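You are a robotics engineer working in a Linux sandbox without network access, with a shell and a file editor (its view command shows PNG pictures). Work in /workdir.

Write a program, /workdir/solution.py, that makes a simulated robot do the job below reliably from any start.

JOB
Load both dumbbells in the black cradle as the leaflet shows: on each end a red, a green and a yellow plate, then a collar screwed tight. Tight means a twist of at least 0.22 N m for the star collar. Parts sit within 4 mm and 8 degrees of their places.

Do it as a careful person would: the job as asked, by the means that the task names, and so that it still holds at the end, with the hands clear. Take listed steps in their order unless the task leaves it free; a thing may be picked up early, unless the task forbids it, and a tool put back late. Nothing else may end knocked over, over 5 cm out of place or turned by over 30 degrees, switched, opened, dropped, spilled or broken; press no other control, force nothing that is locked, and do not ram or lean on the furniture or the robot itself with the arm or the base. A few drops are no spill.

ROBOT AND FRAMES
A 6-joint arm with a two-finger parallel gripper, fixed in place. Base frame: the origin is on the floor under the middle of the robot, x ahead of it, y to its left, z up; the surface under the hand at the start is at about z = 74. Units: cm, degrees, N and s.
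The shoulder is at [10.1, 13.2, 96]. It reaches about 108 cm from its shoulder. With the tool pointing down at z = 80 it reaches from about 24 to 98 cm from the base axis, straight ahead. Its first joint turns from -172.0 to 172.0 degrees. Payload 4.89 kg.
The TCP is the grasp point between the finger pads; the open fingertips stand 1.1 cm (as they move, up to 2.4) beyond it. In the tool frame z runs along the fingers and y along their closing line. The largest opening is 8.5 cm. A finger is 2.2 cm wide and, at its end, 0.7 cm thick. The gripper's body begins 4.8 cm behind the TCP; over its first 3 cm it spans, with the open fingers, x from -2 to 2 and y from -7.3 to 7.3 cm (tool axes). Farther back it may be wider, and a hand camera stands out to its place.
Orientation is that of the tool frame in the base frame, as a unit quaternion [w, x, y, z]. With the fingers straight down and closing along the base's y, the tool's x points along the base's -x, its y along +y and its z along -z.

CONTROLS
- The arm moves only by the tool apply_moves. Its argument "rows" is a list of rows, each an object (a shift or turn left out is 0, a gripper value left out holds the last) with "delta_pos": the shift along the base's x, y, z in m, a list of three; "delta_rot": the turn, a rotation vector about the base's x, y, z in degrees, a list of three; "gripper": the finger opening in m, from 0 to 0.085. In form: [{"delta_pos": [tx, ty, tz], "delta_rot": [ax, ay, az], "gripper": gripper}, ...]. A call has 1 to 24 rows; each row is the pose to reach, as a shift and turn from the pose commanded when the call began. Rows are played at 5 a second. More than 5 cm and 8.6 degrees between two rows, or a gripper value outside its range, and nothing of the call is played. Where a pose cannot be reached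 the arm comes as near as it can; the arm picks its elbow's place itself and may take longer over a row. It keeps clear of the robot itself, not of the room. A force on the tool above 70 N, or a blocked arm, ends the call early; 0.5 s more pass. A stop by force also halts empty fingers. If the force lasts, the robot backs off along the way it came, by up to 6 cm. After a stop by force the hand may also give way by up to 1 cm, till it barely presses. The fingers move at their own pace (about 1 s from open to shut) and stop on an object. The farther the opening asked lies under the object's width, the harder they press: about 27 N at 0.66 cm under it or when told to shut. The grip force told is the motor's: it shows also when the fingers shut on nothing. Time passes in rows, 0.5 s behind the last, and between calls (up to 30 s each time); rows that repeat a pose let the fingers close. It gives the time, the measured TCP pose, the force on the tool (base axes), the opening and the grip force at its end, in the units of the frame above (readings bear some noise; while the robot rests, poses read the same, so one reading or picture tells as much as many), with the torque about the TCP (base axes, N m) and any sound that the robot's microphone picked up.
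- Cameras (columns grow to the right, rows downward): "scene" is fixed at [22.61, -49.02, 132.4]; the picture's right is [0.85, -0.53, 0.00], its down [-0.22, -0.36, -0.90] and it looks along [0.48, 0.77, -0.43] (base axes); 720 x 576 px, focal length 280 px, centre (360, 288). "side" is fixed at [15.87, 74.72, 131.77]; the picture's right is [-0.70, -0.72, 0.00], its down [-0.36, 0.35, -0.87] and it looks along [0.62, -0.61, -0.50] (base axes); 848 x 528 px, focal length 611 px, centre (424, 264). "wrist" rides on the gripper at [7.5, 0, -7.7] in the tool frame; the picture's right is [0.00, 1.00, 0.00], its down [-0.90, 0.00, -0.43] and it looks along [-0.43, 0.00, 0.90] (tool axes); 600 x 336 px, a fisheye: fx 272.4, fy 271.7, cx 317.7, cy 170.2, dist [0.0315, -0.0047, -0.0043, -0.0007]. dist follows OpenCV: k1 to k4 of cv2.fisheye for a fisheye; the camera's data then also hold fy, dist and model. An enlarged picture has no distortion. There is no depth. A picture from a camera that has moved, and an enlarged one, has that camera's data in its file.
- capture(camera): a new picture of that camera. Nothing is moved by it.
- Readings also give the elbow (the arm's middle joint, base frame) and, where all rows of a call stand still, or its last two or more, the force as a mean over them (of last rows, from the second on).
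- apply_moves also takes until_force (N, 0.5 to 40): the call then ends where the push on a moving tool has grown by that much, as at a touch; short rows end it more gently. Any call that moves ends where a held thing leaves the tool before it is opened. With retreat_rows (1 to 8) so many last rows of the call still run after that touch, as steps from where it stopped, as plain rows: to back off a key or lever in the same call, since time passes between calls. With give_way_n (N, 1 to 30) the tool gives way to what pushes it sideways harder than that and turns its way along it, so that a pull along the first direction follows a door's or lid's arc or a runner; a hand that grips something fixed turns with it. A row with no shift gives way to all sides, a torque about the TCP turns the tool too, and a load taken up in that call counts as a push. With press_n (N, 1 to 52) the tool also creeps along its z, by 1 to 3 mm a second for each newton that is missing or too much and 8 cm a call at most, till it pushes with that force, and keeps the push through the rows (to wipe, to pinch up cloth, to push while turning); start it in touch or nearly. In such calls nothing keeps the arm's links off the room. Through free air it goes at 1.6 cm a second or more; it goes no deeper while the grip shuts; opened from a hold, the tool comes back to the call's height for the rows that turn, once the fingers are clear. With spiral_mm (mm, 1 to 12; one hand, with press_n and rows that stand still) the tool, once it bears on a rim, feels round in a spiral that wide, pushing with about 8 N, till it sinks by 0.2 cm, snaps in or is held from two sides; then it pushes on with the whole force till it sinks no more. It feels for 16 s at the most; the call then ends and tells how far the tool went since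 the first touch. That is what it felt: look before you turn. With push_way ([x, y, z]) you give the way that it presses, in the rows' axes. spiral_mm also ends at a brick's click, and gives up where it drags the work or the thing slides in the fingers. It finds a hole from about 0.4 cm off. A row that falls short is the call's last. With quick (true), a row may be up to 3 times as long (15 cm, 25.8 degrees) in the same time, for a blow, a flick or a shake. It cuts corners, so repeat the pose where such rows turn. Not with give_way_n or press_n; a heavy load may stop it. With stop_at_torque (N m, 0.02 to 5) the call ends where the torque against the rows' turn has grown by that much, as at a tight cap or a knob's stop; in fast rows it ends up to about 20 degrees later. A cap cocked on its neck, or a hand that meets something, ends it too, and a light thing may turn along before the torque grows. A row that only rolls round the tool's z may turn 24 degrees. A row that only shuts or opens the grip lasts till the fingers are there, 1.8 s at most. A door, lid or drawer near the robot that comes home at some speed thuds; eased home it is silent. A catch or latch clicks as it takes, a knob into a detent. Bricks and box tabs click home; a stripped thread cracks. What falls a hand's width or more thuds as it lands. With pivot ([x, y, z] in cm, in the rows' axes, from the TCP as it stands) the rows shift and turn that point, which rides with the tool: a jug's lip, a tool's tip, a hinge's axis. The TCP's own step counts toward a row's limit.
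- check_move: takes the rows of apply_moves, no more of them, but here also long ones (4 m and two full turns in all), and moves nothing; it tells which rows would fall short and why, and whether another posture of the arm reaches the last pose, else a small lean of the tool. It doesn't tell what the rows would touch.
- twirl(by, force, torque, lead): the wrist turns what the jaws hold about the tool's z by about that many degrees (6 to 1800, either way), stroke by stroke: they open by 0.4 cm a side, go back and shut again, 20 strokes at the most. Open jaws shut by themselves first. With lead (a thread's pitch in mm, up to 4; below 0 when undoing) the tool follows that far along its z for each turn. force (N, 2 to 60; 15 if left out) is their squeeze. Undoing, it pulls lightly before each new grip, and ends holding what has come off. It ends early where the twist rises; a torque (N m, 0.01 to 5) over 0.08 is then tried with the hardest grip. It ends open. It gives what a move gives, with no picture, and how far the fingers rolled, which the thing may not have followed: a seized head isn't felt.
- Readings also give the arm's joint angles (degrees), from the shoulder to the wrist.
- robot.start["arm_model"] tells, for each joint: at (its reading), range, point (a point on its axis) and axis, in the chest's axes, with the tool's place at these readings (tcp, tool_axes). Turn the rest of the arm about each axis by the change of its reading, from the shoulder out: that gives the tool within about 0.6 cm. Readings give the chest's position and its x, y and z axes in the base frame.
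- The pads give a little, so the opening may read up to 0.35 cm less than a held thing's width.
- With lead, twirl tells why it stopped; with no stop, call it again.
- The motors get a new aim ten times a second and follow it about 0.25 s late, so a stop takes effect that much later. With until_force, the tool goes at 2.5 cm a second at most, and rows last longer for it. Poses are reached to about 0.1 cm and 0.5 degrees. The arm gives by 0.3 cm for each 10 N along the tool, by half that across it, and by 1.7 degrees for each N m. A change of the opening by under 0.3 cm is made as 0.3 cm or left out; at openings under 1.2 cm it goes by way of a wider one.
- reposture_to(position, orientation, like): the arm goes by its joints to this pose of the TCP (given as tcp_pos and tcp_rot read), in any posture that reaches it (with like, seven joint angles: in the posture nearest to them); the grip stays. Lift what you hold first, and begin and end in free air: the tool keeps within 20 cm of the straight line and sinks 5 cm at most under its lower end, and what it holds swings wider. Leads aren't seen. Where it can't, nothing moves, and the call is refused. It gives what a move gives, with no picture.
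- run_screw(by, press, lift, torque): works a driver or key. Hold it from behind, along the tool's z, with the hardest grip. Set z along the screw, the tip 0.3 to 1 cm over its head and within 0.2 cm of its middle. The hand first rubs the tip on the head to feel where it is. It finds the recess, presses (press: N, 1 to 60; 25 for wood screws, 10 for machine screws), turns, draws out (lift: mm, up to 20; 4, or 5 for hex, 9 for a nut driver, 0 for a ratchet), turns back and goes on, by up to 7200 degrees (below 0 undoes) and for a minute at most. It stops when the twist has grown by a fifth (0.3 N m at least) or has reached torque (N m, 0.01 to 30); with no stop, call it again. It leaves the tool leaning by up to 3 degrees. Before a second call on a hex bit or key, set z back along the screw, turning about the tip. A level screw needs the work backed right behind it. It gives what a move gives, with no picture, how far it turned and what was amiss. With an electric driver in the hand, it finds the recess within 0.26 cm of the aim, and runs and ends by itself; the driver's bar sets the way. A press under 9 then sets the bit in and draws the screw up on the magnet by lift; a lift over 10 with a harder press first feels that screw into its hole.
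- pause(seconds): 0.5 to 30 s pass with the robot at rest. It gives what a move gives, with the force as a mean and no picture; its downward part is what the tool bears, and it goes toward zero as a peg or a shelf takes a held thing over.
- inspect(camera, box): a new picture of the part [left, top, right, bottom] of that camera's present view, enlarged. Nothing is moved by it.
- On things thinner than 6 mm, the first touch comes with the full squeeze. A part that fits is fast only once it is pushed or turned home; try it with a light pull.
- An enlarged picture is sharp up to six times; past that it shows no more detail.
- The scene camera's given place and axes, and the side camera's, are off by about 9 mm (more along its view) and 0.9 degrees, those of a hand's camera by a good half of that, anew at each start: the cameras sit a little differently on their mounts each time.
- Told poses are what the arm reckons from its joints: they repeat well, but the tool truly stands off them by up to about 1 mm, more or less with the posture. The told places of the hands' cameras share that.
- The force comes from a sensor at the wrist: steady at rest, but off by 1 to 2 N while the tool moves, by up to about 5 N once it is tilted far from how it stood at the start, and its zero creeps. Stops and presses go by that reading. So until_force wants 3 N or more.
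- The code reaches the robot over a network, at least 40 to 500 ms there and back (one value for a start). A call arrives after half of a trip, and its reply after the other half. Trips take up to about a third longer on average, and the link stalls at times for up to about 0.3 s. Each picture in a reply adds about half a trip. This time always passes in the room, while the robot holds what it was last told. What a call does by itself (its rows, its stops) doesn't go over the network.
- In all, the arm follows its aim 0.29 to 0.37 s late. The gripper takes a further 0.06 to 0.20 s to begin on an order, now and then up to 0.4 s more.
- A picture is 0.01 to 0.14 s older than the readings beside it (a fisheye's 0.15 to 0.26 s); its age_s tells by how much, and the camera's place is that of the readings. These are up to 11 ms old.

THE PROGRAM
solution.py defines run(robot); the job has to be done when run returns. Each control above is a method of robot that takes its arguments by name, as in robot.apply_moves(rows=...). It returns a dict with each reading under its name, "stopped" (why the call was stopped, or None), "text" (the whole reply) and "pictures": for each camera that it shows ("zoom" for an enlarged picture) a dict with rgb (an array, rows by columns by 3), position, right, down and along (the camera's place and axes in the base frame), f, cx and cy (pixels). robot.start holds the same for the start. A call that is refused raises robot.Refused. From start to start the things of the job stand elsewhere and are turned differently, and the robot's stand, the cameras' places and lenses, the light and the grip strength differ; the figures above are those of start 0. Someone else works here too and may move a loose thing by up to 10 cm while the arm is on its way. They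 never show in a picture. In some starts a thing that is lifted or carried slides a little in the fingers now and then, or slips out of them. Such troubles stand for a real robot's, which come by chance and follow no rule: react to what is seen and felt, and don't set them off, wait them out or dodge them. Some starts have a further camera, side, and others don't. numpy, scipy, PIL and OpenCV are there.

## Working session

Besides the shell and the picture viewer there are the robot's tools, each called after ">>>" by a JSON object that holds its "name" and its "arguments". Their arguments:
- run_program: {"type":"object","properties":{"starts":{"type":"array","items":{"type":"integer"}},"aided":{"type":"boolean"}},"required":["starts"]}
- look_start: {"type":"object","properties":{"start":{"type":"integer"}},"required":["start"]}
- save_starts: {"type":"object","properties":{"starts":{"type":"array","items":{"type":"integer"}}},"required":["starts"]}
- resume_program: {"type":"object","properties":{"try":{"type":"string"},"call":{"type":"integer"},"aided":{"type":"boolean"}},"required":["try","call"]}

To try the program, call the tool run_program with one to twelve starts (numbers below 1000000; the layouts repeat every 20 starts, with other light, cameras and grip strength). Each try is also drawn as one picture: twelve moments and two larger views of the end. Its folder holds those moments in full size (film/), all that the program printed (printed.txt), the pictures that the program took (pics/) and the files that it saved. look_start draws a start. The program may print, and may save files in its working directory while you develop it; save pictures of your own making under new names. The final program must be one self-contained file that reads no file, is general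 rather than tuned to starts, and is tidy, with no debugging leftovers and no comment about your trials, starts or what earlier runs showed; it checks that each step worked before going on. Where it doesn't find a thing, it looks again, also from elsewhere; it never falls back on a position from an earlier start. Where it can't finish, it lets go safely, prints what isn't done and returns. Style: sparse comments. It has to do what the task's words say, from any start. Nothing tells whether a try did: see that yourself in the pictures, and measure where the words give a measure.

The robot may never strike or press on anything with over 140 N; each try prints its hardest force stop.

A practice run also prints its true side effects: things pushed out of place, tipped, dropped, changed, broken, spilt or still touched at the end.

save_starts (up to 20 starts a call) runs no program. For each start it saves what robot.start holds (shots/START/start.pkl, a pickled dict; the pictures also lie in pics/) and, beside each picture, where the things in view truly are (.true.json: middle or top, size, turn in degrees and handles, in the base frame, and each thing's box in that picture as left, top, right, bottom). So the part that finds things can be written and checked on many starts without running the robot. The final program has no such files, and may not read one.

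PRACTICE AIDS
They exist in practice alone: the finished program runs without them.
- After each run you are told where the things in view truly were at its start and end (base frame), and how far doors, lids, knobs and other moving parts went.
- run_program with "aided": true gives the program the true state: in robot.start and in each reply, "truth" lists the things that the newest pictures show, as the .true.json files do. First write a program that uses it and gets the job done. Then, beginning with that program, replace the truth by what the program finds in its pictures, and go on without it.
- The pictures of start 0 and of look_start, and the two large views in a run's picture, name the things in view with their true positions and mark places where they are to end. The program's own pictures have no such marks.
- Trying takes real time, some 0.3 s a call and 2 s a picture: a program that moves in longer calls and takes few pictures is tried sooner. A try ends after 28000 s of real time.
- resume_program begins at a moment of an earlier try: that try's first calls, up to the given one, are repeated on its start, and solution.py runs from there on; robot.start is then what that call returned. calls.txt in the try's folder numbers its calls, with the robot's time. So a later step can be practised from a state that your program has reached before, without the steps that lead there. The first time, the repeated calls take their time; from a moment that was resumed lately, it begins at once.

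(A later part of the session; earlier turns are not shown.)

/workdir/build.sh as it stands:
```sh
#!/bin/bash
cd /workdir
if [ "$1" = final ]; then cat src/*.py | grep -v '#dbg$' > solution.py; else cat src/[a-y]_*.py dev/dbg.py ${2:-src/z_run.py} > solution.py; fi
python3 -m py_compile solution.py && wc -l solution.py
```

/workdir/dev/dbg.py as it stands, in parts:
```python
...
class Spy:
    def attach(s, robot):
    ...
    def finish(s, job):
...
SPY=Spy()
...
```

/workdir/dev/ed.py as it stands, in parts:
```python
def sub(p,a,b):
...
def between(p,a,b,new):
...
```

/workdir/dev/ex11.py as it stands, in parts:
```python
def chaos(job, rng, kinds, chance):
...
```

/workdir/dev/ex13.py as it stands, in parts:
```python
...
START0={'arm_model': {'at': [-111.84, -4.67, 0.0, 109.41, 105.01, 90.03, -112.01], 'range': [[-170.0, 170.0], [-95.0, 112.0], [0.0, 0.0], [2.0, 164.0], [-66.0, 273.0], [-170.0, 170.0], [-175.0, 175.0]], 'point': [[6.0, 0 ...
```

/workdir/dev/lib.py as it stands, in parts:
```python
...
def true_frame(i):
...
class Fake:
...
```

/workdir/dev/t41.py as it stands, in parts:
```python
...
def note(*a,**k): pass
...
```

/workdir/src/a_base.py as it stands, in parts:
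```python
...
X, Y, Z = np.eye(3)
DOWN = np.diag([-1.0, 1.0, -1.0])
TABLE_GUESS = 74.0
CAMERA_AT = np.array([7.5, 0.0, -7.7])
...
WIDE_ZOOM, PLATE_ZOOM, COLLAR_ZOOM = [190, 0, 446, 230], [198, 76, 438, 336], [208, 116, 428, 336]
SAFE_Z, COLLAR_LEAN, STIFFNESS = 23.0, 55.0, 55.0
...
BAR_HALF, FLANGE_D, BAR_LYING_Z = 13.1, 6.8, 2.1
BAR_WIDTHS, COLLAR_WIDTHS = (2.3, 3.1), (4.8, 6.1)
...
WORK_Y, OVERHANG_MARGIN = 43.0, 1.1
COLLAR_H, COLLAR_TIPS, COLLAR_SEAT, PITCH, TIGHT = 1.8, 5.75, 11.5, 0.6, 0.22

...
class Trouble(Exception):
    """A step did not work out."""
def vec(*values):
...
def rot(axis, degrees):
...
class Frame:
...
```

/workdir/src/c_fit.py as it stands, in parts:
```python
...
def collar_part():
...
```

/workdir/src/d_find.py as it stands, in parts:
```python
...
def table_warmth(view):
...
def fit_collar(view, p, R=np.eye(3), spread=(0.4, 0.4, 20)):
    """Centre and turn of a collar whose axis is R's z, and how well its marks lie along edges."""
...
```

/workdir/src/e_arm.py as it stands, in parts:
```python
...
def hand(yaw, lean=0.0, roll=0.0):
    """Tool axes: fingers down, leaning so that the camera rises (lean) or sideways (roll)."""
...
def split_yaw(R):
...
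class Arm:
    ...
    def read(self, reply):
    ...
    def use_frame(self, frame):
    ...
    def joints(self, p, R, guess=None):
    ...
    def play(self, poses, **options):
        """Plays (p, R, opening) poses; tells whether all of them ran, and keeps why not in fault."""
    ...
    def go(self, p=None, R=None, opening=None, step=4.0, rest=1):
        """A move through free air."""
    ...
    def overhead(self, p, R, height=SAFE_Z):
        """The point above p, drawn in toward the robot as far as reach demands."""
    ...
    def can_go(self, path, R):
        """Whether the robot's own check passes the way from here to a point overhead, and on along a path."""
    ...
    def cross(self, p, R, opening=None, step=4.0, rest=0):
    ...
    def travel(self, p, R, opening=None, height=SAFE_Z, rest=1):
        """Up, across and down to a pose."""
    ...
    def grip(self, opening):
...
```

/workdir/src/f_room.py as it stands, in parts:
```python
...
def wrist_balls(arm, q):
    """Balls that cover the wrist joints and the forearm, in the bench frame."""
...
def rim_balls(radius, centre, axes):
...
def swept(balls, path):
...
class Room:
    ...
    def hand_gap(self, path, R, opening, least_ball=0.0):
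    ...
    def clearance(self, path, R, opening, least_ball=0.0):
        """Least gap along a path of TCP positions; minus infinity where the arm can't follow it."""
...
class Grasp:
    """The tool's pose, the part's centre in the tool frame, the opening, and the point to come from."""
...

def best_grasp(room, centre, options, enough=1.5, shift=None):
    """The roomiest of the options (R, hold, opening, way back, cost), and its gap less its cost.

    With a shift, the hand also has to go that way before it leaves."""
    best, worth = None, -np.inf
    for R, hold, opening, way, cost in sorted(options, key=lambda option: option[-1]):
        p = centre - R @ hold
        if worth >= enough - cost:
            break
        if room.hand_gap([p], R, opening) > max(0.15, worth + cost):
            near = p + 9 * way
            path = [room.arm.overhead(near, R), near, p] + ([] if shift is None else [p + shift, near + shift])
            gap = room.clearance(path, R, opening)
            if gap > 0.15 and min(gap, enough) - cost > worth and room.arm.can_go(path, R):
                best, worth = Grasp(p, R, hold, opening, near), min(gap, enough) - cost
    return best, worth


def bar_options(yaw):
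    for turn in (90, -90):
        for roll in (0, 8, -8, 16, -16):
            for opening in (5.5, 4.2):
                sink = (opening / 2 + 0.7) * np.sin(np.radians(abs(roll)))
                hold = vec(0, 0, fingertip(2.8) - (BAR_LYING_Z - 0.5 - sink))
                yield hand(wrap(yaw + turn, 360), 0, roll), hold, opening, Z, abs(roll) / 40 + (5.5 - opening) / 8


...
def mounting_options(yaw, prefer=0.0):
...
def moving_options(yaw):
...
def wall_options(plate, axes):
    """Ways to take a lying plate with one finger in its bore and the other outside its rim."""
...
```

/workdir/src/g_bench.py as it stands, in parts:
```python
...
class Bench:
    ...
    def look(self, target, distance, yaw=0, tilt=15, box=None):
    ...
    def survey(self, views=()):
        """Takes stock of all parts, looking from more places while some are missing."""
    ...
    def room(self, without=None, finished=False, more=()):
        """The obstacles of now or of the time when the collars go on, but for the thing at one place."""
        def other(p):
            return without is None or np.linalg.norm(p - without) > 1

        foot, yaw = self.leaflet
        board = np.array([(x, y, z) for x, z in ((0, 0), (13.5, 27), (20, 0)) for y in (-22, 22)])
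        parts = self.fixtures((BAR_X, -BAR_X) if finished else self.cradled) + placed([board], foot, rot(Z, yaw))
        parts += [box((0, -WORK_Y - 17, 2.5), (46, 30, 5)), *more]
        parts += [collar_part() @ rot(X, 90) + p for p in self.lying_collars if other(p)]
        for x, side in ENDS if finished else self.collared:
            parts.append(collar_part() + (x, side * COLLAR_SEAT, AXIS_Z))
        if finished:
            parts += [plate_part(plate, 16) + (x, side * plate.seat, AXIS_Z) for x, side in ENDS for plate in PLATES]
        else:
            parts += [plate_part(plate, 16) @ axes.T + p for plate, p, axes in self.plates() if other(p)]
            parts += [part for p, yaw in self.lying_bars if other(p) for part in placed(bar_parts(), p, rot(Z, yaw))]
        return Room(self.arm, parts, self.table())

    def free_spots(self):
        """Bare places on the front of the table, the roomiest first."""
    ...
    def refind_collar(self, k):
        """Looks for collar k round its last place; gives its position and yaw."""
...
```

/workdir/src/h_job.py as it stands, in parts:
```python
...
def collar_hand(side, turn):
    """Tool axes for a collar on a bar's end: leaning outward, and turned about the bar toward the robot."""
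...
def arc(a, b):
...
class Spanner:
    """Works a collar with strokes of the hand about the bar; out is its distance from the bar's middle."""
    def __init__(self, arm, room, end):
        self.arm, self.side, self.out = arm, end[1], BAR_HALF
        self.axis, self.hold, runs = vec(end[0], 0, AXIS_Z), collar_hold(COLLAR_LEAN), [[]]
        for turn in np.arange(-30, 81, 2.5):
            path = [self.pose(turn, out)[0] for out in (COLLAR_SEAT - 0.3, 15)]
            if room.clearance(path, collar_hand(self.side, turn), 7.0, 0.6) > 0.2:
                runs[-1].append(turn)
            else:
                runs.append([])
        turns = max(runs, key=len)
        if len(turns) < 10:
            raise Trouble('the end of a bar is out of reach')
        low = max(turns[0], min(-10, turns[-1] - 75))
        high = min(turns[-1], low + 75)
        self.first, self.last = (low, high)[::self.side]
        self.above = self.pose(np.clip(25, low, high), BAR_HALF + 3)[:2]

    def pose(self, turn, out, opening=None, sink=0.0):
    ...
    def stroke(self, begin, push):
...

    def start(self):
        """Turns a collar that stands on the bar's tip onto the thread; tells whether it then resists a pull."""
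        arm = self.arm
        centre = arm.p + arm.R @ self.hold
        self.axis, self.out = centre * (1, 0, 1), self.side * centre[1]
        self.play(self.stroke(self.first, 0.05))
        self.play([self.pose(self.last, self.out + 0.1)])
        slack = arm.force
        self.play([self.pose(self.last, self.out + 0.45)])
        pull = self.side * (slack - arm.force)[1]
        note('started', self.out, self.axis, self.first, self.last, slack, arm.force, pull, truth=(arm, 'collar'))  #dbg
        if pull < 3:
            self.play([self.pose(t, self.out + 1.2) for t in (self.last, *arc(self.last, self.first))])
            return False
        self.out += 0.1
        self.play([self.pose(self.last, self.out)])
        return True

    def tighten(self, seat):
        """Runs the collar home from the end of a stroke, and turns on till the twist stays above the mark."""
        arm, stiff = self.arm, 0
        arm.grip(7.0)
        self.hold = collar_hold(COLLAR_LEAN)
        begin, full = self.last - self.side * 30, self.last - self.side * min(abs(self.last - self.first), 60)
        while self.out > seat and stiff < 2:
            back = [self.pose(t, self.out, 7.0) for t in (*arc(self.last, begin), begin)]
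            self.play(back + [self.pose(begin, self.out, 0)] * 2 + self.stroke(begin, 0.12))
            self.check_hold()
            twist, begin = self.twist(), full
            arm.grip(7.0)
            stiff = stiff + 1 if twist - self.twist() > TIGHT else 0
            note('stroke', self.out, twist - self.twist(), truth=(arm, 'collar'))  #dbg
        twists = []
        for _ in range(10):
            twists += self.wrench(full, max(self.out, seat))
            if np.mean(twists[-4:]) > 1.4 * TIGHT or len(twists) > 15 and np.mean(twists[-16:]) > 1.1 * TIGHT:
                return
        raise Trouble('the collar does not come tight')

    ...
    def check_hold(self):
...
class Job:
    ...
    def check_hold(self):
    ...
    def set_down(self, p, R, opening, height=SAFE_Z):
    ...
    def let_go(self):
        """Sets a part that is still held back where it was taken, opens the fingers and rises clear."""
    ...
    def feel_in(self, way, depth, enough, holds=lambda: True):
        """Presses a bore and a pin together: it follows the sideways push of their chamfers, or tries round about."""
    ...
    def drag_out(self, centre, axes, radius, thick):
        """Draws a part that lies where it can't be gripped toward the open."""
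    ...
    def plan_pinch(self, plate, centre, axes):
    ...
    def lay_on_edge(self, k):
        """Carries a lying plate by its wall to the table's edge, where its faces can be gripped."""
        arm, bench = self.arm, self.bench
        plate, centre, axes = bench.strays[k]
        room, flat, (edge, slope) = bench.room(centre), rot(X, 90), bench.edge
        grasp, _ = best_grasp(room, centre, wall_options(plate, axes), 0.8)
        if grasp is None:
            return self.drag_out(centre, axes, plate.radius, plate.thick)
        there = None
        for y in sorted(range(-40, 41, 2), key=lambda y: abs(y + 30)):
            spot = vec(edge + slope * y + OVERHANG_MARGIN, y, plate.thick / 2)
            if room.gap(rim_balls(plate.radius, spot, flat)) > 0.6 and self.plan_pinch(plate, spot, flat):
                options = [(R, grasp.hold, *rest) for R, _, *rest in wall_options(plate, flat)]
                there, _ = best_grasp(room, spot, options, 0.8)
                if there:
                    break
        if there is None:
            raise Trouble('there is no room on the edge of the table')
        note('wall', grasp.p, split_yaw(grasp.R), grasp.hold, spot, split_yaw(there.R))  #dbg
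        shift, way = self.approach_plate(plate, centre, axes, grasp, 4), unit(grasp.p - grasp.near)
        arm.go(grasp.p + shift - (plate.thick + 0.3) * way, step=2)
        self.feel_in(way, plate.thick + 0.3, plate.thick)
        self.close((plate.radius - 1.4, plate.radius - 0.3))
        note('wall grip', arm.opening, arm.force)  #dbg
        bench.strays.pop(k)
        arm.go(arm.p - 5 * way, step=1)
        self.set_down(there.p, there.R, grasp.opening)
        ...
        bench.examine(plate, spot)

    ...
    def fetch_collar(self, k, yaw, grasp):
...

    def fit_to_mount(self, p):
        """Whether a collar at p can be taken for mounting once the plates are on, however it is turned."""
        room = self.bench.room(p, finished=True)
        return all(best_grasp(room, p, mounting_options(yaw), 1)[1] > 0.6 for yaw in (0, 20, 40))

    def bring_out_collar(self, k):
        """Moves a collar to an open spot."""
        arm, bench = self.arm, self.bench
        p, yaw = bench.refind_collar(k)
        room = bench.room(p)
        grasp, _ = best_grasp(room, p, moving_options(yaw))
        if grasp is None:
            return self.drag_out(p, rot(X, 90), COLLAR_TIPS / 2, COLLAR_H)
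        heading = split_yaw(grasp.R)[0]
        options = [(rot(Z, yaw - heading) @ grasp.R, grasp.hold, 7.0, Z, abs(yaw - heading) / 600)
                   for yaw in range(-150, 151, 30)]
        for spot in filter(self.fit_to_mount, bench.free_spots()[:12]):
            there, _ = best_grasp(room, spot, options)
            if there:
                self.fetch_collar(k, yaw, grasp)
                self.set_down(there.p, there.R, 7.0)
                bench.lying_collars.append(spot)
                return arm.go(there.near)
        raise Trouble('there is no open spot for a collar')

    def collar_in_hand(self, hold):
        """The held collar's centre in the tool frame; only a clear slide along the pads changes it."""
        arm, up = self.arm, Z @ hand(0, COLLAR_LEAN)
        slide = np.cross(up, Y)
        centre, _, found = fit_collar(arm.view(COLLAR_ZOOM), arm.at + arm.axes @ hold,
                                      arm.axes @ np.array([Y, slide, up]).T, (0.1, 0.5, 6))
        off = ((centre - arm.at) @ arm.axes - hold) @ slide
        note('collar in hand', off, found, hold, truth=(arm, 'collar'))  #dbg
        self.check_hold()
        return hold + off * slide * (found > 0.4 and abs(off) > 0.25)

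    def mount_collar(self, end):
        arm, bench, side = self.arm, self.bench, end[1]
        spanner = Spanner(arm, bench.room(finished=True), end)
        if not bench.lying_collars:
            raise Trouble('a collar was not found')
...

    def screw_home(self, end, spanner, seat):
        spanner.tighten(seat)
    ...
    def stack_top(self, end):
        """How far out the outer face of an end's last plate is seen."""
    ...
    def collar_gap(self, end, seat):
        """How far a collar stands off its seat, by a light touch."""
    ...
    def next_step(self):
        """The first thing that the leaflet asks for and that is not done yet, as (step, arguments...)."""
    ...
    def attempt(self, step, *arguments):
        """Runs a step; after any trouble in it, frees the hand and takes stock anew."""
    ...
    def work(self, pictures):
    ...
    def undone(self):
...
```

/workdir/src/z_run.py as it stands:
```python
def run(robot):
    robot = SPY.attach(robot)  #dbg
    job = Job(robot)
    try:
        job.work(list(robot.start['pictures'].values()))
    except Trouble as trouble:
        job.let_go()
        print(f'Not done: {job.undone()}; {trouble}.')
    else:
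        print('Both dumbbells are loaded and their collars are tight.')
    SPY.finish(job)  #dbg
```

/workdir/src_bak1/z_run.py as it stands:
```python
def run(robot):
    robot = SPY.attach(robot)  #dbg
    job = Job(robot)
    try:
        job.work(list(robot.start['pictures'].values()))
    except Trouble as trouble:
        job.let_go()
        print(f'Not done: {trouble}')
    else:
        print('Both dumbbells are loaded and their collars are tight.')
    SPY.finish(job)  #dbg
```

```bash
cd /workdir && cat dev/ed.py && cp -r src /tmp/src_before_023 && cat > /tmp/e.py <<'E'
exec(open('/workdir/dev/ed.py').read())
sub('a_base',"DOWN = np.diag([-1.0, 1.0, -1.0])\n","DOWN, FLAT = np.diag([-1.0, 1.0, -1.0]), np.array([X, Z, -Y]).T\n")
between('f_room','def best_grasp(','def bar_options','''def best_grasp(room, centre, options, enough=1.5, shift=None, load=None):
    """The roomiest of the options (R, hold, opening, way back, cost), and its gap less its cost.

    With a shift, the hand also has to go that way before it leaves. A load's balls leave with the hand."""
    best, worth = None, -np.inf
    for R, hold, opening, way, cost in sorted(options, key=lambda option: option[-1]):
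        p = centre - R @ hold
        if worth >= enough - cost:
            break
        if room.hand_gap([p], R, opening) > max(0.15, worth + cost):
            near = p + 9 * way
            path = [room.arm.overhead(near, R), near, p] + ([] if shift is None else [p + shift, near + shift])
            gap = room.clearance(path, R, opening)
            if load is not None:
                gap = min(gap, room.gap(swept(load, [3 * way, 9 * way, path[0] - p])))
            if gap > 0.15 and min(gap, enough) - cost > worth and room.arm.can_go(path, R):
                best, worth = Grasp(p, R, hold, opening, near), min(gap, enough) - cost
    return best, worth


def collar_grasp(room, centre, options, enough=1.5):
    return best_grasp(room, centre, options, enough, load=rim_balls(COLLAR_TIPS / 2, centre, FLAT))


''')
sub('h_job',"path = [self.pose(turn, out)[0] for out in (COLLAR_SEAT - 0.3, 15)]","path = [self.pose(turn, out, sink=1.0)[0] for out in (COLLAR_SEAT - 0.3, 15)]")
sub('h_job',"self.arm, self.side, self.out = arm, end[1], BAR_HALF\n","self.arm, self.side, self.out, self.free = arm, end[1], BAR_HALF, None\n")
between('h_job','    def start(self):','    def tighten(','''    def weigh(self, out):
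        """Goes to the end of a stroke, touching nothing, and keeps what the force sensor reads there."""
        self.arm.go(*self.pose(self.last, out)[:2], step=1, rest=2)
        self.free = self.arm.force

    def stays_on(self):
        """Whether the held collar resists a light pull at the end of a stroke."""
        for pull in np.arange(0.3, 1.0, 0.15):
            self.play([self.pose(self.last, self.out + pull)])
            note('pull', pull, self.side * (self.free - self.arm.force)[1])  #dbg
            if self.side * (self.free - self.arm.force)[1] > 4.5:
                self.play([self.pose(self.last, self.out + 0.1)])
                return True
        return False

    def start(self):
        """Turns a collar that stands on the bar's tip onto the thread; tells whether the thread has caught."""
        centre = self.arm.p + self.arm.R @ self.hold
        self.axis, self.out = centre * (1, 0, 1), self.side * centre[1]
        self.play(self.stroke(self.first, 0.05))
        note('started', self.out, self.axis, self.first, self.last, self.free, truth=(self.arm, 'collar'))  #dbg
        if self.stays_on():
            self.out += 0.1
            return True
        self.play([self.pose(t, self.out + 1.2) for t in (self.last, *arc(self.last, self.first))])
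        return False

''')
between('h_job','    def fit_to_mount(','    def screw_home(','''    def fit_to_mount(self, p):
        """Whether a collar at p can be taken for mounting once the plates are on, however it is turned."""
        room = self.bench.room(p, finished=True)
        return all(collar_grasp(room, p, mounting_options(yaw), 1)[1] > 0.6 for yaw in (0, 20, 40))

    def open_spot(self, room, R, hold):
        """The pose that lays a collar, which a hand with the axes R holds flat, on an open spot."""
        heading = split_yaw(R)[0]
        options = [(rot(Z, yaw - heading) @ R, hold, 7.0, Z, abs(yaw - heading) / 600) for yaw in range(-150, 151, 30)]
        for spot in filter(self.fit_to_mount, self.bench.free_spots()[:12]):
            there, _ = collar_grasp(room, spot, options)
            if there:
                return there
        raise Trouble('there is no open spot for a collar')

    def lay_collar(self, there):
        self.set_down(there.p, there.R, there.opening)
        self.bench.lying_collars.append(there.p + there.R @ there.hold)
        self.arm.go(there.near)

    def bring_out_collar(self, k):
        """Moves a collar to an open spot."""
        p, yaw = self.bench.refind_collar(k)
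        room = self.bench.room(p)
        grasp, _ = collar_grasp(room, p, moving_options(yaw))
        if grasp is None:
            return self.drag_out(p, FLAT, COLLAR_TIPS / 2, COLLAR_H)
        there = self.open_spot(room, grasp.R, grasp.hold)
        self.fetch_collar(k, yaw, grasp)
        self.lay_collar(there)

    def collar_in_hand(self, hold):
        """The held collar's centre in the tool frame, or None if it has tipped; only a clear slide counts."""
        arm, view, up = self.arm, self.arm.view(COLLAR_ZOOM), Z @ hand(0, COLLAR_LEAN)
        slide = np.cross(up, Y)
        expected, axes = arm.at + arm.axes @ hold, arm.axes @ np.array([Y, slide, up]).T
        fits = {tip: fit_collar(view, expected, axes @ rot(X, tip), (0.1, 0.5, 6)) for tip in range(-36, 43, 6)}
        tip = max(fits, key=lambda tip: fits[tip][2])
        centre, _, found = fits[0]
        off = (centre - expected) @ arm.axes @ slide
        note('collar in hand', off, found, tip, fits[tip][2], truth=(arm, 'collar'))  #dbg
        self.check_hold()
        return hold + off * slide * (found > 0.4 and abs(off) > 0.25) if -6 <= tip <= 12 else None

    def mount_collar(self, end):
        arm, bench, side = self.arm, self.bench, end[1]
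        spanner = Spanner(arm, bench.room(finished=True), end)
        if not bench.lying_collars:
            raise Trouble('a collar was not found')
        shift = self.stack_top(end) - (COLLAR_SEAT - COLLAR_H / 2)
        k = int(np.argmax([side * p[1] for p in bench.lying_collars]))
        p, yaw = bench.refind_collar(k)
        grasp, _ = collar_grasp(bench.room(p), p, mounting_options(yaw, -90 * side))
        if grasp is None:
            return self.bring_out_collar(k)
        self.fetch_collar(k, yaw, grasp)
        ready = BAR_HALF + min(shift, 0.3) + 0.6 + COLLAR_H / 2
        arm.travel(*spanner.above)
        spanner.weigh(BAR_HALF + 3)
        arm.go(*spanner.pose(spanner.first, BAR_HALF + 3)[:2], rest=0)
        arm.go(*spanner.pose(spanner.first, ready)[:2], rest=2)
        hold = self.collar_in_hand(grasp.hold)
        if hold is None:
            arm.go(*spanner.above)
            return self.lay_collar(self.open_spot(bench.room(), grasp.R, grasp.hold))
        spanner.hold = hold
        arm.go(*spanner.pose(spanner.first, ready)[:2])
        self.feel_in(-side * Y, 2.0, 0.8, spanner.start)
        self.taken = None
        bench.collared.append(end)
        self.screw_home(end, spanner, COLLAR_SEAT + shift)

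    def resume_collar(self, end):
        """Goes on with a collar that is on its bar already; one that has missed the thread is taken off."""
        arm, bench = self.arm, self.bench
        spanner = Spanner(arm, bench.room(finished=True), end)
        seat = self.stack_top(end) + COLLAR_H / 2
        spanner.out = seat + self.collar_gap(end, seat)
        arm.travel(*spanner.above, 7.0)
        arm.go(*spanner.pose(spanner.last, BAR_HALF + 3)[:2])
        spanner.weigh(spanner.out)
        arm.grip(0)
        spanner.check_hold()
        if spanner.stays_on():
            return self.screw_home(end, spanner, seat)
        there = self.open_spot(bench.room(), hand(-90 * end[1], COLLAR_LEAN), spanner.hold)
        arm.go(*spanner.pose(spanner.last, BAR_HALF + 3)[:2], step=0.5)
        self.taken = there.p, there.R, COLLAR_WIDTHS, there.opening
        bench.collared.remove(end)
        arm.go(*spanner.above)
        self.lay_collar(there)

''')
sub('h_job',"room, flat, (edge, slope) = bench.room(centre), rot(X, 90), bench.edge","room, (edge, slope) = bench.room(centre), bench.edge")
sub('h_job',"rim_balls(plate.radius, spot, flat)) > 0.6 and self.plan_pinch(plate, spot, flat)","rim_balls(plate.radius, spot, FLAT)) > 0.6 and self.plan_pinch(plate, spot, FLAT)")
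sub('h_job',"wall_options(plate, flat)","wall_options(plate, FLAT)")
sub('g_bench',"collar_part() @ rot(X, 90) + p","collar_part() @ FLAT + p")
E
python3 /tmp/e.py && grep -n "rot(X, 90)\|flat" src/*.py; python3 -c "
exec(open('/workdir/dev/lib.py').read())
print(FLAT, rot(X,90))" && python3 dev/t41.py | grep -v "^   "
```

```text
def sub(p,a,b):
    p='/workdir/src/'+p; s=open(p).read(); assert s.count(a)>=1,(p,a); open(p,'w').write(s.replace(a,b))
def between(p,a,b,new):
    p='/workdir/src/'+p; s=open(p).read(); i=s.index(a); j=s.index(b,i) if b else len(s); open(p,'w').write(s[:i]+new+s[j:])Traceback (most recent call last):
  File "/tmp/e.py", line 2, in <module>
    sub('a_base',"DOWN = np.diag([-1.0, 1.0, -1.0])\n","DOWN, FLAT = np.diag([-1.0, 1.0, -1.0]), np.array([X, Z, -Y]).T\n")
    ~~~^^^^^^^^^^^^^^^^^^^^^^^^^^^^^^^^^^^^^^^^^^^^^^^^^^^^^^^^^^^^^^^^^^^^^^^^^^^^^^^^^^^^^^^^^^^^^^^^^^^^^^^^^^^^^^^^^^^^
  File "<string>", line 2, in sub
FileNotFoundError: [Errno 2] No such file or directory: '/workdir/src/a_base'
Traceback (most recent call last):
  File "<string>", line 3, in <module>
    print(FLAT, rot(X,90))
          ^^^^
NameError: name 'FLAT' is not defined
```

```bash
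cd /workdir && sed -i "s#p='/workdir/src/'+p;#p='/workdir/src/'+p.removesuffix('.py')+'.py';#" dev/ed.py && python3 /tmp/e.py && grep -n "rot(X, 90)\|flat" src/*.py; python3 -c "
exec(open('/workdir/dev/lib.py').read())
print(FLAT, rot(X,90))" && python3 dev/t41.py | grep -v "^   "
```

```text
src/d_find.py:52:    """Steel and table as a view shows them, laid out flat at one height."""
src/h_job.py:474:        """The pose that lays a collar, which a hand with the axes R holds flat, on an open spot."""
[[ 1.  0. -0.]
 [ 0.  0. -1.]
 [ 0.  1. -0.]] [[ 1.  0.  0.]
 [ 0.  0. -1.]
 [ 0.  1.  0.]]
0 [79.  7.]  |  -7.5  37.5 gap  1.9@ 37 | -10.0  65.0 gap  5.2@ 65 | -10.0  65.0 gap  4.3@ 65 | -10.0  65.0 gap  7.9@ 65
1 [74. -8.]  | -30.0  42.5 gap  1.1@ 42 | -10.0  65.0 gap  4.3@ 65 | -10.0  65.0 gap  4.0@ 65 | -15.0  60.0 gap  9.0@  0
2 [69. -8.]  | -30.0  42.5 gap  1.0@ 42 | -10.0  65.0 gap  4.3@ 65 | -10.0  65.0 gap  4.3@ 65 | -27.5  47.5 gap  8.7@-27
3 [69. -3.]  | -30.0  40.0 gap  0.9@ 40 | -10.0  65.0 gap  4.6@ 65 | -10.0  65.0 gap  4.0@ 65 | -20.0  55.0 gap  9.0@ 30
4 [79.  7.]  |  -7.5  37.5 gap  1.9@ 37 | -10.0  65.0 gap  5.2@ 65 | -10.0  65.0 gap  4.3@ 65 | -10.0  65.0 gap  7.9@ 65
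5 [74.  2.]  | -25.0  37.5 gap  1.7@ 37 | -10.0  65.0 gap  4.9@ 65 | -10.0  65.0 gap  4.4@ 60 | -10.0  65.0 gap  9.0@ 60
6 [84.  2.]  |  -2.5  37.5 gap  1.6@ 37 | -10.0  65.0 gap  4.7@ 65 |  -2.5  65.0 gap  4.7@ 60 | -10.0  65.0 gap  8.2@ 65
7 [79. -8.]  | -22.5  42.5 gap  1.1@ 42 | -10.0  65.0 gap  4.2@ 65 |  -5.0  65.0 gap  4.3@ 60 | -10.0  65.0 gap  9.0@ 60
8 [79. -8.]  | -22.5  42.5 gap  1.1@ 42 | -10.0  65.0 gap  4.2@ 65 |  -5.0  65.0 gap  4.3@ 60 | -10.0  65.0 gap  9.0@ 60
9 [84.  7.]  |   2.5  37.5 gap  1.8@ 37 | -10.0  65.0 gap  5.0@ 65 |  -7.5  65.0 gap  3.6@ 65 | -10.0  65.0 gap  7.1@ 65
10 [ 50. -54.]  | -30.0  42.5 gap  1.0@ 42 | -10.0  65.0 gap  4.3@ 65 | -10.0  65.0 gap  4.2@ 62 | -10.0  65.0 gap  9.0@ 30
11 [79. -3.]  | -17.5  40.0 gap  1.0@ 40 | -10.0  65.0 gap  4.5@ 65 | -10.0  65.0 gap  4.3@ 62 | -10.0  65.0 gap  9.0@  0
12 [74.  7.]  | -20.0  37.5 gap  2.0@ 37 | -10.0  65.0 gap  5.4@ 65 | -10.0  65.0 gap  4.7@ 60 | -10.0  65.0 gap  9.0@  0
13 [74. -8.]  | -30.0  42.5 gap  1.1@ 42 | -10.0  65.0 gap  4.3@ 65 | -10.0  65.0 gap  4.0@ 65 | -15.0  60.0 gap  9.0@ 60
14 [69. -3.]  | -30.0  40.0 gap  0.9@ 40 | -10.0  65.0 gap  4.6@ 65 | -10.0  65.0 gap  4.0@ 65 | -20.0  55.0 gap  9.0@ 30
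15 [79.  2.]  | -12.5  37.5 gap  1.6@ 37 | -10.0  65.0 gap  4.8@ 65 | -10.0  65.0 gap  4.6@ 62 | -10.0  65.0 gap  9.0@ 30
16 [ 74. -13.]  | -27.5  47.5 gap  0.7@ 47 | -10.0  65.0 gap  4.1@ 65 | -10.0  65.0 gap  4.3@ 65 | -22.5  52.5 gap  9.0@ 30
17 [69.  2.]  | -30.0  37.5 gap  1.7@ 37 | -10.0  65.0 gap  5.1@ 65 | -10.0  65.0 gap  4.2@ 65 | -10.0  65.0 gap  9.0@ 30
18 [79.  2.]  | -12.5  37.5 gap  1.6@ 37 | -10.0  65.0 gap  4.8@ 65 | -10.0  65.0 gap  4.6@ 62 | -10.0  65.0 gap  9.0@ 30
19 [79.  7.]  |  -7.5  37.5 gap  1.9@ 37 | -10.0  65.0 gap  5.2@ 65 | -10.0  65.0 gap  4.3@ 65 | -10.0  65.0 gap  7.9@ 65
```

```bash
cd /workdir && cat > /tmp/e.py <<'E'
exec(open('/workdir/dev/ed.py').read())
sub('h_job',"path = [self.pose(turn, out, sink=1.0)[0] for out in (COLLAR_SEAT - 0.3, 15)]","path = [self.pose(turn, out, sink=sink)[0] for out, sink in ((11.2, 1.5), (11.2, 0), (CLEAR, 0))]")
sub('h_job',"""        spanner.weigh(BAR_HALF + 3)
        arm.go(*spanner.pose(spanner.first, BAR_HALF + 3)[:2], rest=0)
""","""        spanner.weigh(CLEAR)
""")
sub('h_job',"        arm.go(*spanner.pose(spanner.last, BAR_HALF + 3)[:2])\n","        arm.go(*spanner.pose(spanner.last, CLEAR)[:2])\n")
sub('h_job',"arm.go(*spanner.pose(spanner.last, BAR_HALF + 3)[:2], step=0.5)","arm.go(*spanner.pose(spanner.last, CLEAR)[:2], step=0.5)")
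sub('h_job',"self.above = self.pose(np.clip(25, low, high), BAR_HALF + 3)[:2]","self.above = self.pose(np.clip(25, low, high), CLEAR + 1.1)[:2]")
sub('a_base',"COLLAR_H, COLLAR_TIPS, COLLAR_SEAT, PITCH, TIGHT = 1.8, 5.75, 11.5, 0.6, 0.22","COLLAR_H, COLLAR_TIPS, COLLAR_SEAT, CLEAR = 1.8, 5.75, 11.5, 15.0\nPITCH, TIGHT = 0.6, 0.22")
E
python3 /tmp/e.py && python3 dev/t41.py | grep -v "^   "; grep -n "def take" -B3 -A3 dev/t3*.py | head; cat dev/t30.py | head -30
```

```text
0 [79.  7.]  |  -7.5  37.5 gap  1.9@ 37 | -25.0  50.0 gap  8.4@ 35 | -17.5  50.0 gap  5.3@ 50 | -25.0  50.0 gap  9.0@ 30
1 [74. -8.]  | -30.0  40.0 gap  1.5@ 40 | -25.0  50.0 gap  9.0@  0 | -17.5  50.0 gap  5.9@ 50 | -25.0  50.0 gap  9.0@  0
2 [69. -8.]  | -30.0  40.0 gap  1.4@ 40 | -25.0  50.0 gap  9.0@  0 | -25.0  50.0 gap  6.3@ 50 | -27.5  47.5 gap  8.7@-27
3 [69. -3.]  | -30.0  37.5 gap  1.4@ 37 | -25.0  50.0 gap  9.0@  0 | -25.0  50.0 gap  5.8@ 50 | -25.0  50.0 gap  9.0@ 30
4 [79.  7.]  |  -7.5  37.5 gap  1.9@ 37 | -25.0  50.0 gap  8.3@ 35 | -17.5  50.0 gap  5.3@ 50 | -25.0  50.0 gap  9.0@  0
5 [74.  2.]  | -25.0  35.0 gap  2.5@ 35 | -25.0  50.0 gap  8.8@ 32 | -25.0  50.0 gap  5.7@ 50 | -25.0  50.0 gap  9.0@ 30
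6 [84.  2.]  |   0.0  37.5 gap  1.6@ 37 | -25.0  50.0 gap  9.0@ 30 |  -2.5  50.0 gap  5.5@ 50 | -25.0  50.0 gap  9.0@ 30
7 [79. -8.]  | -22.5  40.0 gap  1.5@ 40 | -25.0  50.0 gap  9.0@  0 |  -5.0  50.0 gap  5.9@ 50 | -25.0  50.0 gap  9.0@ 30
8 [79. -8.]  | -22.5  40.0 gap  1.5@ 40 | -25.0  50.0 gap  9.0@  0 |  -5.0  50.0 gap  5.9@ 50 | -25.0  50.0 gap  9.0@ 30
9 [84.  7.]  |   5.0  37.5 gap  1.8@ 37 | -25.0  50.0 gap  8.6@ 35 |  -7.5  50.0 gap  5.3@ 50 | -25.0  50.0 gap  9.0@  0
10 [ 50. -54.]  | -30.0  40.0 gap  1.4@ 40 | -25.0  50.0 gap  9.0@  0 | -12.5  50.0 gap  5.8@ 50 | -25.0  50.0 gap  9.0@ 30
11 [79. -3.]  | -17.5  37.5 gap  1.4@ 37 | -25.0  50.0 gap  9.0@  0 | -10.0  50.0 gap  5.9@ 50 | -25.0  50.0 gap  9.0@  0
12 [74.  7.]  | -20.0  37.5 gap  2.0@ 37 | -25.0  50.0 gap  8.3@ 37 | -25.0  50.0 gap  5.4@ 50 | -25.0  50.0 gap  9.0@  0
13 [74. -8.]  | -30.0  40.0 gap  1.5@ 40 | -25.0  50.0 gap  9.0@ 30 | -17.5  50.0 gap  5.9@ 50 | -25.0  50.0 gap  9.0@ 30
14 [69. -3.]  | -30.0  37.5 gap  1.4@ 37 | -25.0  50.0 gap  9.0@ 30 | -25.0  50.0 gap  5.8@ 50 | -25.0  50.0 gap  9.0@ 30
15 [79.  2.]  | -12.5  35.0 gap  2.4@ 35 | -25.0  50.0 gap  8.8@ 32 | -15.0  50.0 gap  5.4@ 50 | -25.0  50.0 gap  9.0@ 30
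16 [ 74. -13.]  | -30.0  45.0 gap  0.9@ 45 | -25.0  50.0 gap  9.0@  0 | -10.0  50.0 gap  6.3@ 50 | -25.0  50.0 gap  9.0@ 30
17 [69.  2.]  | -30.0  37.5 gap  1.7@ 37 | -25.0  50.0 gap  8.6@ 35 | -25.0  50.0 gap  6.0@ 47 | -25.0  50.0 gap  9.0@ 30
18 [79.  2.]  | -12.5  35.0 gap  2.4@ 35 | -25.0  50.0 gap  8.8@ 32 | -15.0  50.0 gap  5.4@ 50 | -25.0  50.0 gap  9.0@ 30
19 [79.  7.]  |  -7.5  37.5 gap  1.9@ 37 | -25.0  50.0 gap  8.3@ 35 | -17.5  50.0 gap  5.3@ 50 | -25.0  50.0 gap  9.0@ 30
exec(open('/workdir/dev/lib.py').read())
ims=[]
for run,idx,pl,tt in (('018_start9',7,GREEN,(1.07,-0.09,4.68)),('018_start7',6,GREEN,(0.8,-0.11,4.78)),('018_start4',6,GREEN,(0.85,0.01,4.77)),('018_start9',3,RED,(1.05,-0.12,5.07))):
    n=shots(run,'plate_in_hand')[idx]; d=shot(run,n); v=d['view']
    hold=plate_hold(pl,12)
    c,ax,found=fit_plate([v],pl,d['at']+d['axes']@hold,d['axes'],[1,0.2,1,1,1],(30,20,12,8,5,3,2))
    print(run,n,(c-d['at'])@d['axes'],found,d['cal'][2])
    im=draw(v,placed([plate_part(pl)],c,ax),v.fingers,(255,0,255))
    im=draw(v,placed([plate_part(pl)],d['at']+d['axes']@vec(*tt),d['axes']),v.fingers,(0,0,255),img=im)
    ims.append(im)
print(ims[0].shape)
mont('pics/m.png',ims,4,0.7)
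```

```bash
cd /workdir && cat > /tmp/e.py <<'E'
exec(open('/workdir/dev/ed.py').read())
between('h_job',"            path = [self.pose(turn, out, sink=sink)","                runs[-1].append","""            path, R = [self.pose(turn, out)[0] for out in (COLLAR_SEAT - 0.3, CLEAR)], collar_hand(self.side, turn)
            if room.clearance(path, R, 7.0, 0.6) > 0.2 and room.gap(wrist_balls(arm, arm.joints(path[0], R))) > 1.2:
""")
E
python3 /tmp/e.py && python3 dev/t41.py | grep -v "^   "
cat > dev/t43.py <<'E'
exec(open('/workdir/dev/lib.py').read())
def note(*a,**k): pass
for i in (10,9,16):
    job=Job(Fake(i)); F,T=true_frame(i); job.arm.use_frame(F); b=job.bench; arm=job.arm
    b.leaflet=(vec(21,0,0),0); b.edge=(-24,0); print('layout',i); t0=time.time()
    for y in (24,20,18,16,14,-14,-16,-18,-20,-24):
        print('%4d'%y,' '.join('X' if job.fit_to_mount(vec(x,y,0.9)) else '.' for x in range(-20,1,2)))
    print(time.time()-t0)
E
python3 dev/t43.py
```

```text
0 [79.  7.]  |  -7.5  37.5 gap  1.9@ 37 | -10.0  65.0 gap  5.2@ 65 | -10.0  65.0 gap  4.3@ 65 | -10.0  65.0 gap  7.9@ 65
1 [74. -8.]  | -30.0  40.0 gap  1.5@ 40 | -10.0  65.0 gap  4.3@ 65 | -10.0  65.0 gap  4.0@ 65 | -15.0  60.0 gap  9.0@  0
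2 [69. -8.]  | -30.0  40.0 gap  1.4@ 40 | -10.0  65.0 gap  4.3@ 65 | -10.0  65.0 gap  4.3@ 65 | -27.5  47.5 gap  8.7@-27
3 [69. -3.]  | -30.0  37.5 gap  1.4@ 37 | -10.0  65.0 gap  4.6@ 65 | -10.0  65.0 gap  4.0@ 65 | -20.0  55.0 gap  9.0@ 30
4 [79.  7.]  |  -7.5  37.5 gap  1.9@ 37 | -10.0  65.0 gap  5.2@ 65 | -10.0  65.0 gap  4.3@ 65 | -10.0  65.0 gap  7.9@ 65
5 [74.  2.]  | -25.0  37.5 gap  1.7@ 37 | -10.0  65.0 gap  4.9@ 65 | -10.0  65.0 gap  4.4@ 60 | -10.0  65.0 gap  9.0@ 60
6 [84.  2.]  |   0.0  37.5 gap  1.6@ 37 | -10.0  65.0 gap  4.7@ 65 |  -2.5  67.5 gap  4.5@ 67 | -10.0  65.0 gap  8.2@ 65
7 [79. -8.]  | -22.5  40.0 gap  1.5@ 40 | -10.0  65.0 gap  4.2@ 65 |  -5.0  67.5 gap  4.1@ 67 | -10.0  65.0 gap  9.0@ 60
8 [79. -8.]  | -22.5  40.0 gap  1.5@ 40 | -10.0  65.0 gap  4.2@ 65 |  -5.0  67.5 gap  4.1@ 67 | -10.0  65.0 gap  9.0@ 60
9 [84.  7.]  |   5.0  37.5 gap  1.8@ 37 | -10.0  65.0 gap  5.0@ 65 |  -7.5  67.5 gap  3.5@ 67 | -10.0  65.0 gap  7.1@ 65
10 [ 50. -54.]  | -30.0  40.0 gap  1.4@ 40 | -10.0  65.0 gap  4.3@ 65 | -10.0  65.0 gap  4.2@ 62 | -10.0  65.0 gap  9.0@ 30
11 [79. -3.]  | -17.5  37.5 gap  1.4@ 37 | -10.0  65.0 gap  4.5@ 65 | -10.0  65.0 gap  4.3@ 62 | -10.0  65.0 gap  9.0@  0
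12 [74.  7.]  | -20.0  37.5 gap  2.0@ 37 | -10.0  65.0 gap  5.4@ 65 | -10.0  65.0 gap  4.7@ 60 | -10.0  65.0 gap  9.0@  0
13 [74. -8.]  | -30.0  40.0 gap  1.5@ 40 | -10.0  65.0 gap  4.3@ 65 | -10.0  65.0 gap  4.0@ 65 | -15.0  60.0 gap  9.0@ 60
14 [69. -3.]  | -30.0  37.5 gap  1.4@ 37 | -10.0  65.0 gap  4.6@ 65 | -10.0  65.0 gap  4.0@ 65 | -20.0  55.0 gap  9.0@ 30
15 [79.  2.]  | -12.5  37.5 gap  1.6@ 37 | -10.0  65.0 gap  4.8@ 65 | -10.0  65.0 gap  4.6@ 62 | -10.0  65.0 gap  9.0@ 30
16 [ 74. -13.]  | -30.0  42.5 gap  1.4@ 42 | -10.0  65.0 gap  4.1@ 65 | -10.0  65.0 gap  4.3@ 65 | -22.5  52.5 gap  9.0@ 30
17 [69.  2.]  | -30.0  37.5 gap  1.7@ 37 | -10.0  65.0 gap  5.1@ 65 | -10.0  65.0 gap  4.2@ 65 | -10.0  65.0 gap  9.0@ 30
18 [79.  2.]  | -12.5  37.5 gap  1.6@ 37 | -10.0  65.0 gap  4.8@ 65 | -10.0  65.0 gap  4.6@ 62 | -10.0  65.0 gap  9.0@ 30
19 [79.  7.]  |  -7.5  37.5 gap  1.9@ 37 | -10.0  65.0 gap  5.2@ 65 | -10.0  65.0 gap  4.3@ 65 | -10.0  65.0 gap  7.9@ 65
layout 10
  24 X X X X X X X X X X .
  20 X X X X X X X X X . .
  18 X X X X X X X X X . .
  16 X X X X X X X X X . .
  14 X X X X X X X X . . .
 -14 X X X X X X X X . . .
 -16 X X X X X X X X . . .
 -18 X X X X X X X X . . .
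 -20 X X X X X X X X . . .
 -24 X X X X X X X X . . .
17.70815086364746
layout 9
  24 X X X X X X X X X X .
  20 X X X X X X X X X X .
  18 X X X X X X X X X . .
  16 X X X X X X X X X . .
  14 X X X X X X X X . . .
 -14 X X X X X X X X . . .
 -16 X X X X X X X X X . .
 -18 X X X X X X X X X . .
 -20 X X X X X X X X X X .
 -24 X X X X X X X X X X .
11.886640310287476
layout 16
  24 X X X X X X X X X . .
  20 X X X X X X X X X . .
  18 X X X X X X X X X . .
  16 X X X X X X X X X . .
  14 X X X X X X X X . . .
 -14 X X X X X X X X . . .
 -16 X X X X X X X X X . .
 -18 X X X X X X X X X . .
 -20 X X X X X X X X X X .
 -24 X X X X X X X X X X .
11.134750604629517
```

```bash
cd /workdir && cat dev/ex13.py dev/ex14.py; grep -l "resume\|arm_model" dev/ex*.py; sed -n 1100,1112p runs/022_start10/calls.txt | cut -c1-160; grep "calibrated\|edge, leaf" runs/022_start10/log.txt
```

```text
def run(robot):
    import pickle
    s0=pickle.load(open('/workdir/runs/019_start10/start.pkl','rb')) if False else None
    class Fk: pass
    f=Fk(); f.start=dict(START0); f.Refused=robot.Refused; f.apply_moves=robot.apply_moves
    arm=Arm(f); arm.read(robot.pause(seconds=0.5)); arm.use_frame(Frame((50.25,-54.62,73.87),-44.94))
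    if arm.p[1]>-20:
        R=rot(Z,-68.36)@Rotation.from_rotvec([1.6,-0.02,0]).as_matrix()@DOWN; p=vec(-35.84,-33.07,23)
    else: p,R=look_pose(vec(-23,-28,3),36,70,38)
    rows=[{'delta_pos':(arm.frame.R@(q-arm.p)/100).tolist(),'delta_rot':(arm.frame.R@turn_between(arm.R,S)).tolist()} for q,S,_ in arm.line((arm.p,arm.R),(p,R))]
    r=robot.check_move(rows=rows); print({k:v for k,v in r.items() if k!='pictures'})
    arm.move(p,R); print({k:v for k,v in arm.reply.items() if k!='pictures'})
START0={'arm_model': {'at': [-111.84, -4.67, 0.0, 109.41, 105.01, 90.03, -112.01], 'range': [[-170.0, 170.0], [-95.0, 112.0], [0.0, 0.0], [2.0, 164.0], [-66.0, 273.0], [-170.0, 170.0], [-175.0, 175.0]], 'point': [[6.0, 0.0, 0.0], [18.81, -5.13, 0.0], [18.81, -5.13, 0.0], [7.94, 2.95, 42.36], [-6.17, -32.24, 32.38], [5.62, -36.96, 32.38], [1.88, -46.28, 22.43]], 'axis': [[0.0, 0.0, 1.0], [0.9282, -0.3721, 0.0], [0.0, 0.0, 0.0], [0.9282, -0.3721, 0.0], [-0.9282, 0.3721, 0.0], [0.3721, 0.9282, -0.0046], [-0.0022, -0.0041, -1.0]], 'slides': [False, False, False, False, False, False, False], 'tcp': [1.85, -46.34, 8.22], 'tool_axes': [[-1.0, -0.0029, 0.0022], [-0.0029, 1.0, -0.0041], [-0.0022, -0.0041, -1.0]]}, 'chest axes': [[1.0, 0.0004, 0.0], [-0.0004, 1.0, 0.0], [0.0, 0.0, 1.0]], 'chest position': [-0.0, -0.01, 96.0], 'tcp_pos': [1.85, -46.35, 104.23], 'tcp_rot': [-0.001, -0.002, 1.0, -0.002], 'wrist_force': [0.0, 0.0, 0.0], 'ft_torque': [0.0, 0.0, 0.0], 'gripper_width': 8.53}
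def run(robot):
    import re,pickle
    arm=Arm(robot); arm.use_frame(Frame((0,0,0),0)); out=[]
    c=vec(6,0,0)
    arm.go(c+rot(Z,-40)@vec(55,0,105),hand(-40))
    for r,z,(yaw,lean,roll) in product((42,52,62,75),(78,90,104),((0,0,0),(0,-50,0),(0,50,0),(90,50,0),(-90,50,0),(-90,0,88),(60,-25,0))):
        R0=hand(yaw,lean,roll); angs=np.arange(-45,-131,-5.0)
        poses=[(c+rot(Z,-40)@vec((55+r)/2,0,105),blend(hand(-40),rot(Z,-40)@R0,0.5))]+[(c+rot(Z,a)@vec(r,0,z),rot(Z,a)@R0) for a in angs]
        q0=arm.joints(*poses[1])
        if q0 is None: continue
        rows=[{'delta_pos':((p-arm.p)/100).tolist(),'delta_rot':turn_between(arm.R,R).tolist()} for p,R in poses]
        try: t=robot.check_move(rows=rows)
        except robot.Refused as e: print(e); continue
        m=re.search(r'\(row (\d+): ([^;]*);',t['text'])
        if not m: print(r,z,yaw,lean,roll,t); continue
        k=int(m.group(1))-2; q=q0.copy(); q[0]+=angs[max(k,0)]-angs[0]
        out.append((q,k,m.group(2))); print(r,z,yaw,lean,roll,k,q.round(),m.group(2)[-22:],file=open('probe.txt','a'))
    pickle.dump(out,open('probe.pkl','wb'))
dev/ex12.py
dev/ex13.py
1100 2140.1 s apply_moves
1101 2141.7 s apply_moves
1102 2143.2 s apply_moves
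1103 2144.7 s apply_moves
1104 2146.2 s apply_moves
1105 2148.8 s apply_moves
1106 2150.7 s apply_moves
1107 2152.0 s apply_moves
1108 2153.9 s apply_moves
1109 2158.9 s apply_moves
1110 2159.1 s inspect
1111 2162.0 s apply_moves
1112 2162.2 s inspect
  12   24.3 calibrated [50.26 -54.63 73.89] -44.73 [-0.04 -0.31 -0.81 0.17 -0.16 0.66] 0.96
  22   40.5 calibrated [50.26 -54.63 73.87] -44.97 [-0.03 -0.31 -0.80 0.17 -0.23 0.89] 0.97
  22   40.5 edge, leaflet (-24.05 0.00) ([24.75 -5.75 0.00] 0.00)
```

```bash
cd /workdir && python3 - <<'E'
s=open('dev/ex11.py').read(); chaos=s[:s.index('def run')]
st=[l for l in open('dev/ex13.py') if l.startswith('START0')][0]
open('dev/ex15.py','w').write(chaos+st+'''
def run(robot):
    resumed=robot.start.get('clock',0)>0
    robot = SPY.attach(robot)
    if resumed: robot.start=dict(START0)
    job = Job(robot); b=job.bench
    try:
        if resumed:
            job.arm.read(robot.pause(seconds=0.5)); job.arm.use_frame(Frame((50.26,-54.63,73.87),-44.97)); job.arm.eye=vec(-0.03,-0.31,-0.80,0.17,-0.23,0.89)
            b.edge=(-24.05,0); b.leaflet=(vec(24.75,-5.75,0),0); b.collared=[(7.0,1)]; job.let_go()
            b.wood=table_warmth(b.look((-14,0,0),39)); b.survey()
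            for _ in range(16):
                step=job.next_step()
                if not step: break
                job.attempt(*step)
            return
        if robot.start['tcp_pos'][1]>-40:
            seed=int(np.asarray(robot.start['pictures']['wrist']['rgb']).sum())
            chaos(job,np.random.default_rng(seed),('collar','bar'),0.4)
        job.work(list(robot.start['pictures'].values()))
    except Trouble as trouble:
        job.let_go()
        print(f'Not done: {job.undone()}; {trouble}.')
    else:
        print('Both dumbbells are loaded and their collars are tight.')
    SPY.finish(job)
''')
E
./build.sh dbg dev/ex15.py
```

```text
1987 solution.py
```

>>> {"name": "resume_program", "arguments": {"try": "022_start10", "call": 1105, "aided": true}}

```text
start 10: the program ran to its end; ended at 2414 s after 114 calls; force stops 0; side effects: none; picture: runs/023_start10/film.png
truly, at the start (base frame, cm): dumbbell bar middle [63.7, -29.7, 76.1], turned 131.0 degrees; large red plate middle [81.8, -33.5, 80.3], turned 0.0 degrees; medium green plate middle [84.9, -30.4, 79.6], turned 0.0 degrees; small yellow plate middle [78.6, -36.6, 78.6], turned 0.0 degrees; large red plate middle [69.3, -45.9, 80.3], turned 0.0 degrees; medium green plate middle [75.5, -39.7, 79.6], turned 0.0 degrees; small yellow plate middle [72.4, -42.8, 78.6], turned 0.0 degrees; dumbbell bar middle [24.4, -69.7, 76.1], turned 65.0 degrees; large red plate middle [35.5, -79.7, 80.3], turned 0.0 degrees; medium green plate middle [38.6, -76.6, 79.6], turned 0.0 degrees; small yellow plate middle [41.7, -73.5, 78.6], turned 0.0 degrees; large red plate middle [32.4, -82.9, 80.3], turned 0.0 degrees; medium green plate middle [29.3, -86.0, 79.6],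 turned 0.0 degrees; small yellow plate middle [26.2, -89.1, 78.6], turned 0.0 degrees; star collar middle [34.5, -52.9, 74.9], turned -91.0 degrees; star collar middle [69.7, -58.4, 74.9], turned -107.0 degrees
truly, at the end (base frame, cm): dumbbell bar middle [45.1, -49.7, 84.5], turned -45.0 degrees; large red plate middle [50.4, -44.4, 84.4], turned 135.0 degrees; medium green plate middle [51.3, -43.4, 84.4], turned 135.0 degrees; small yellow plate middle [52.2, -42.6, 84.4], turned 135.0 degrees; large red plate middle [60.3, -54.3, 84.4], turned -45.0 degrees; medium green plate middle [61.2, -53.3, 84.4], turned -45.0 degrees; small yellow plate middle [62.1, -52.5, 84.4], turned -45.0 degrees; dumbbell bar middle [55.0, -59.6, 84.5], turned -45.0 degrees; large red plate middle [49.6, -64.9, 84.4], turned -45.0 degrees; medium green plate middle [48.7, -65.8, 84.4], turned 135.0 degrees; small yellow plate middle [47.9, -66.7, 84.4], turned 135.0 degrees; large red plate middle [39.8, -55.0, 84.4], turned 135.0 degrees; medium green plate middle [38.8, -55.9, 84.4], turned 135.0 degrees; small yellow plate middle [38.0, -56.8, 84.4], turned 135.0 degrees; star collar middle [16.9, -65.2, 74.9], turned -135.0 degrees; star collar middle [63.1, -51.4, 84.4], turned -46.0 degrees
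Not done: 2 bar(s) to lay in, 12 plate(s) to load, 4 collar(s) to tighten; a place is out of sight.
```

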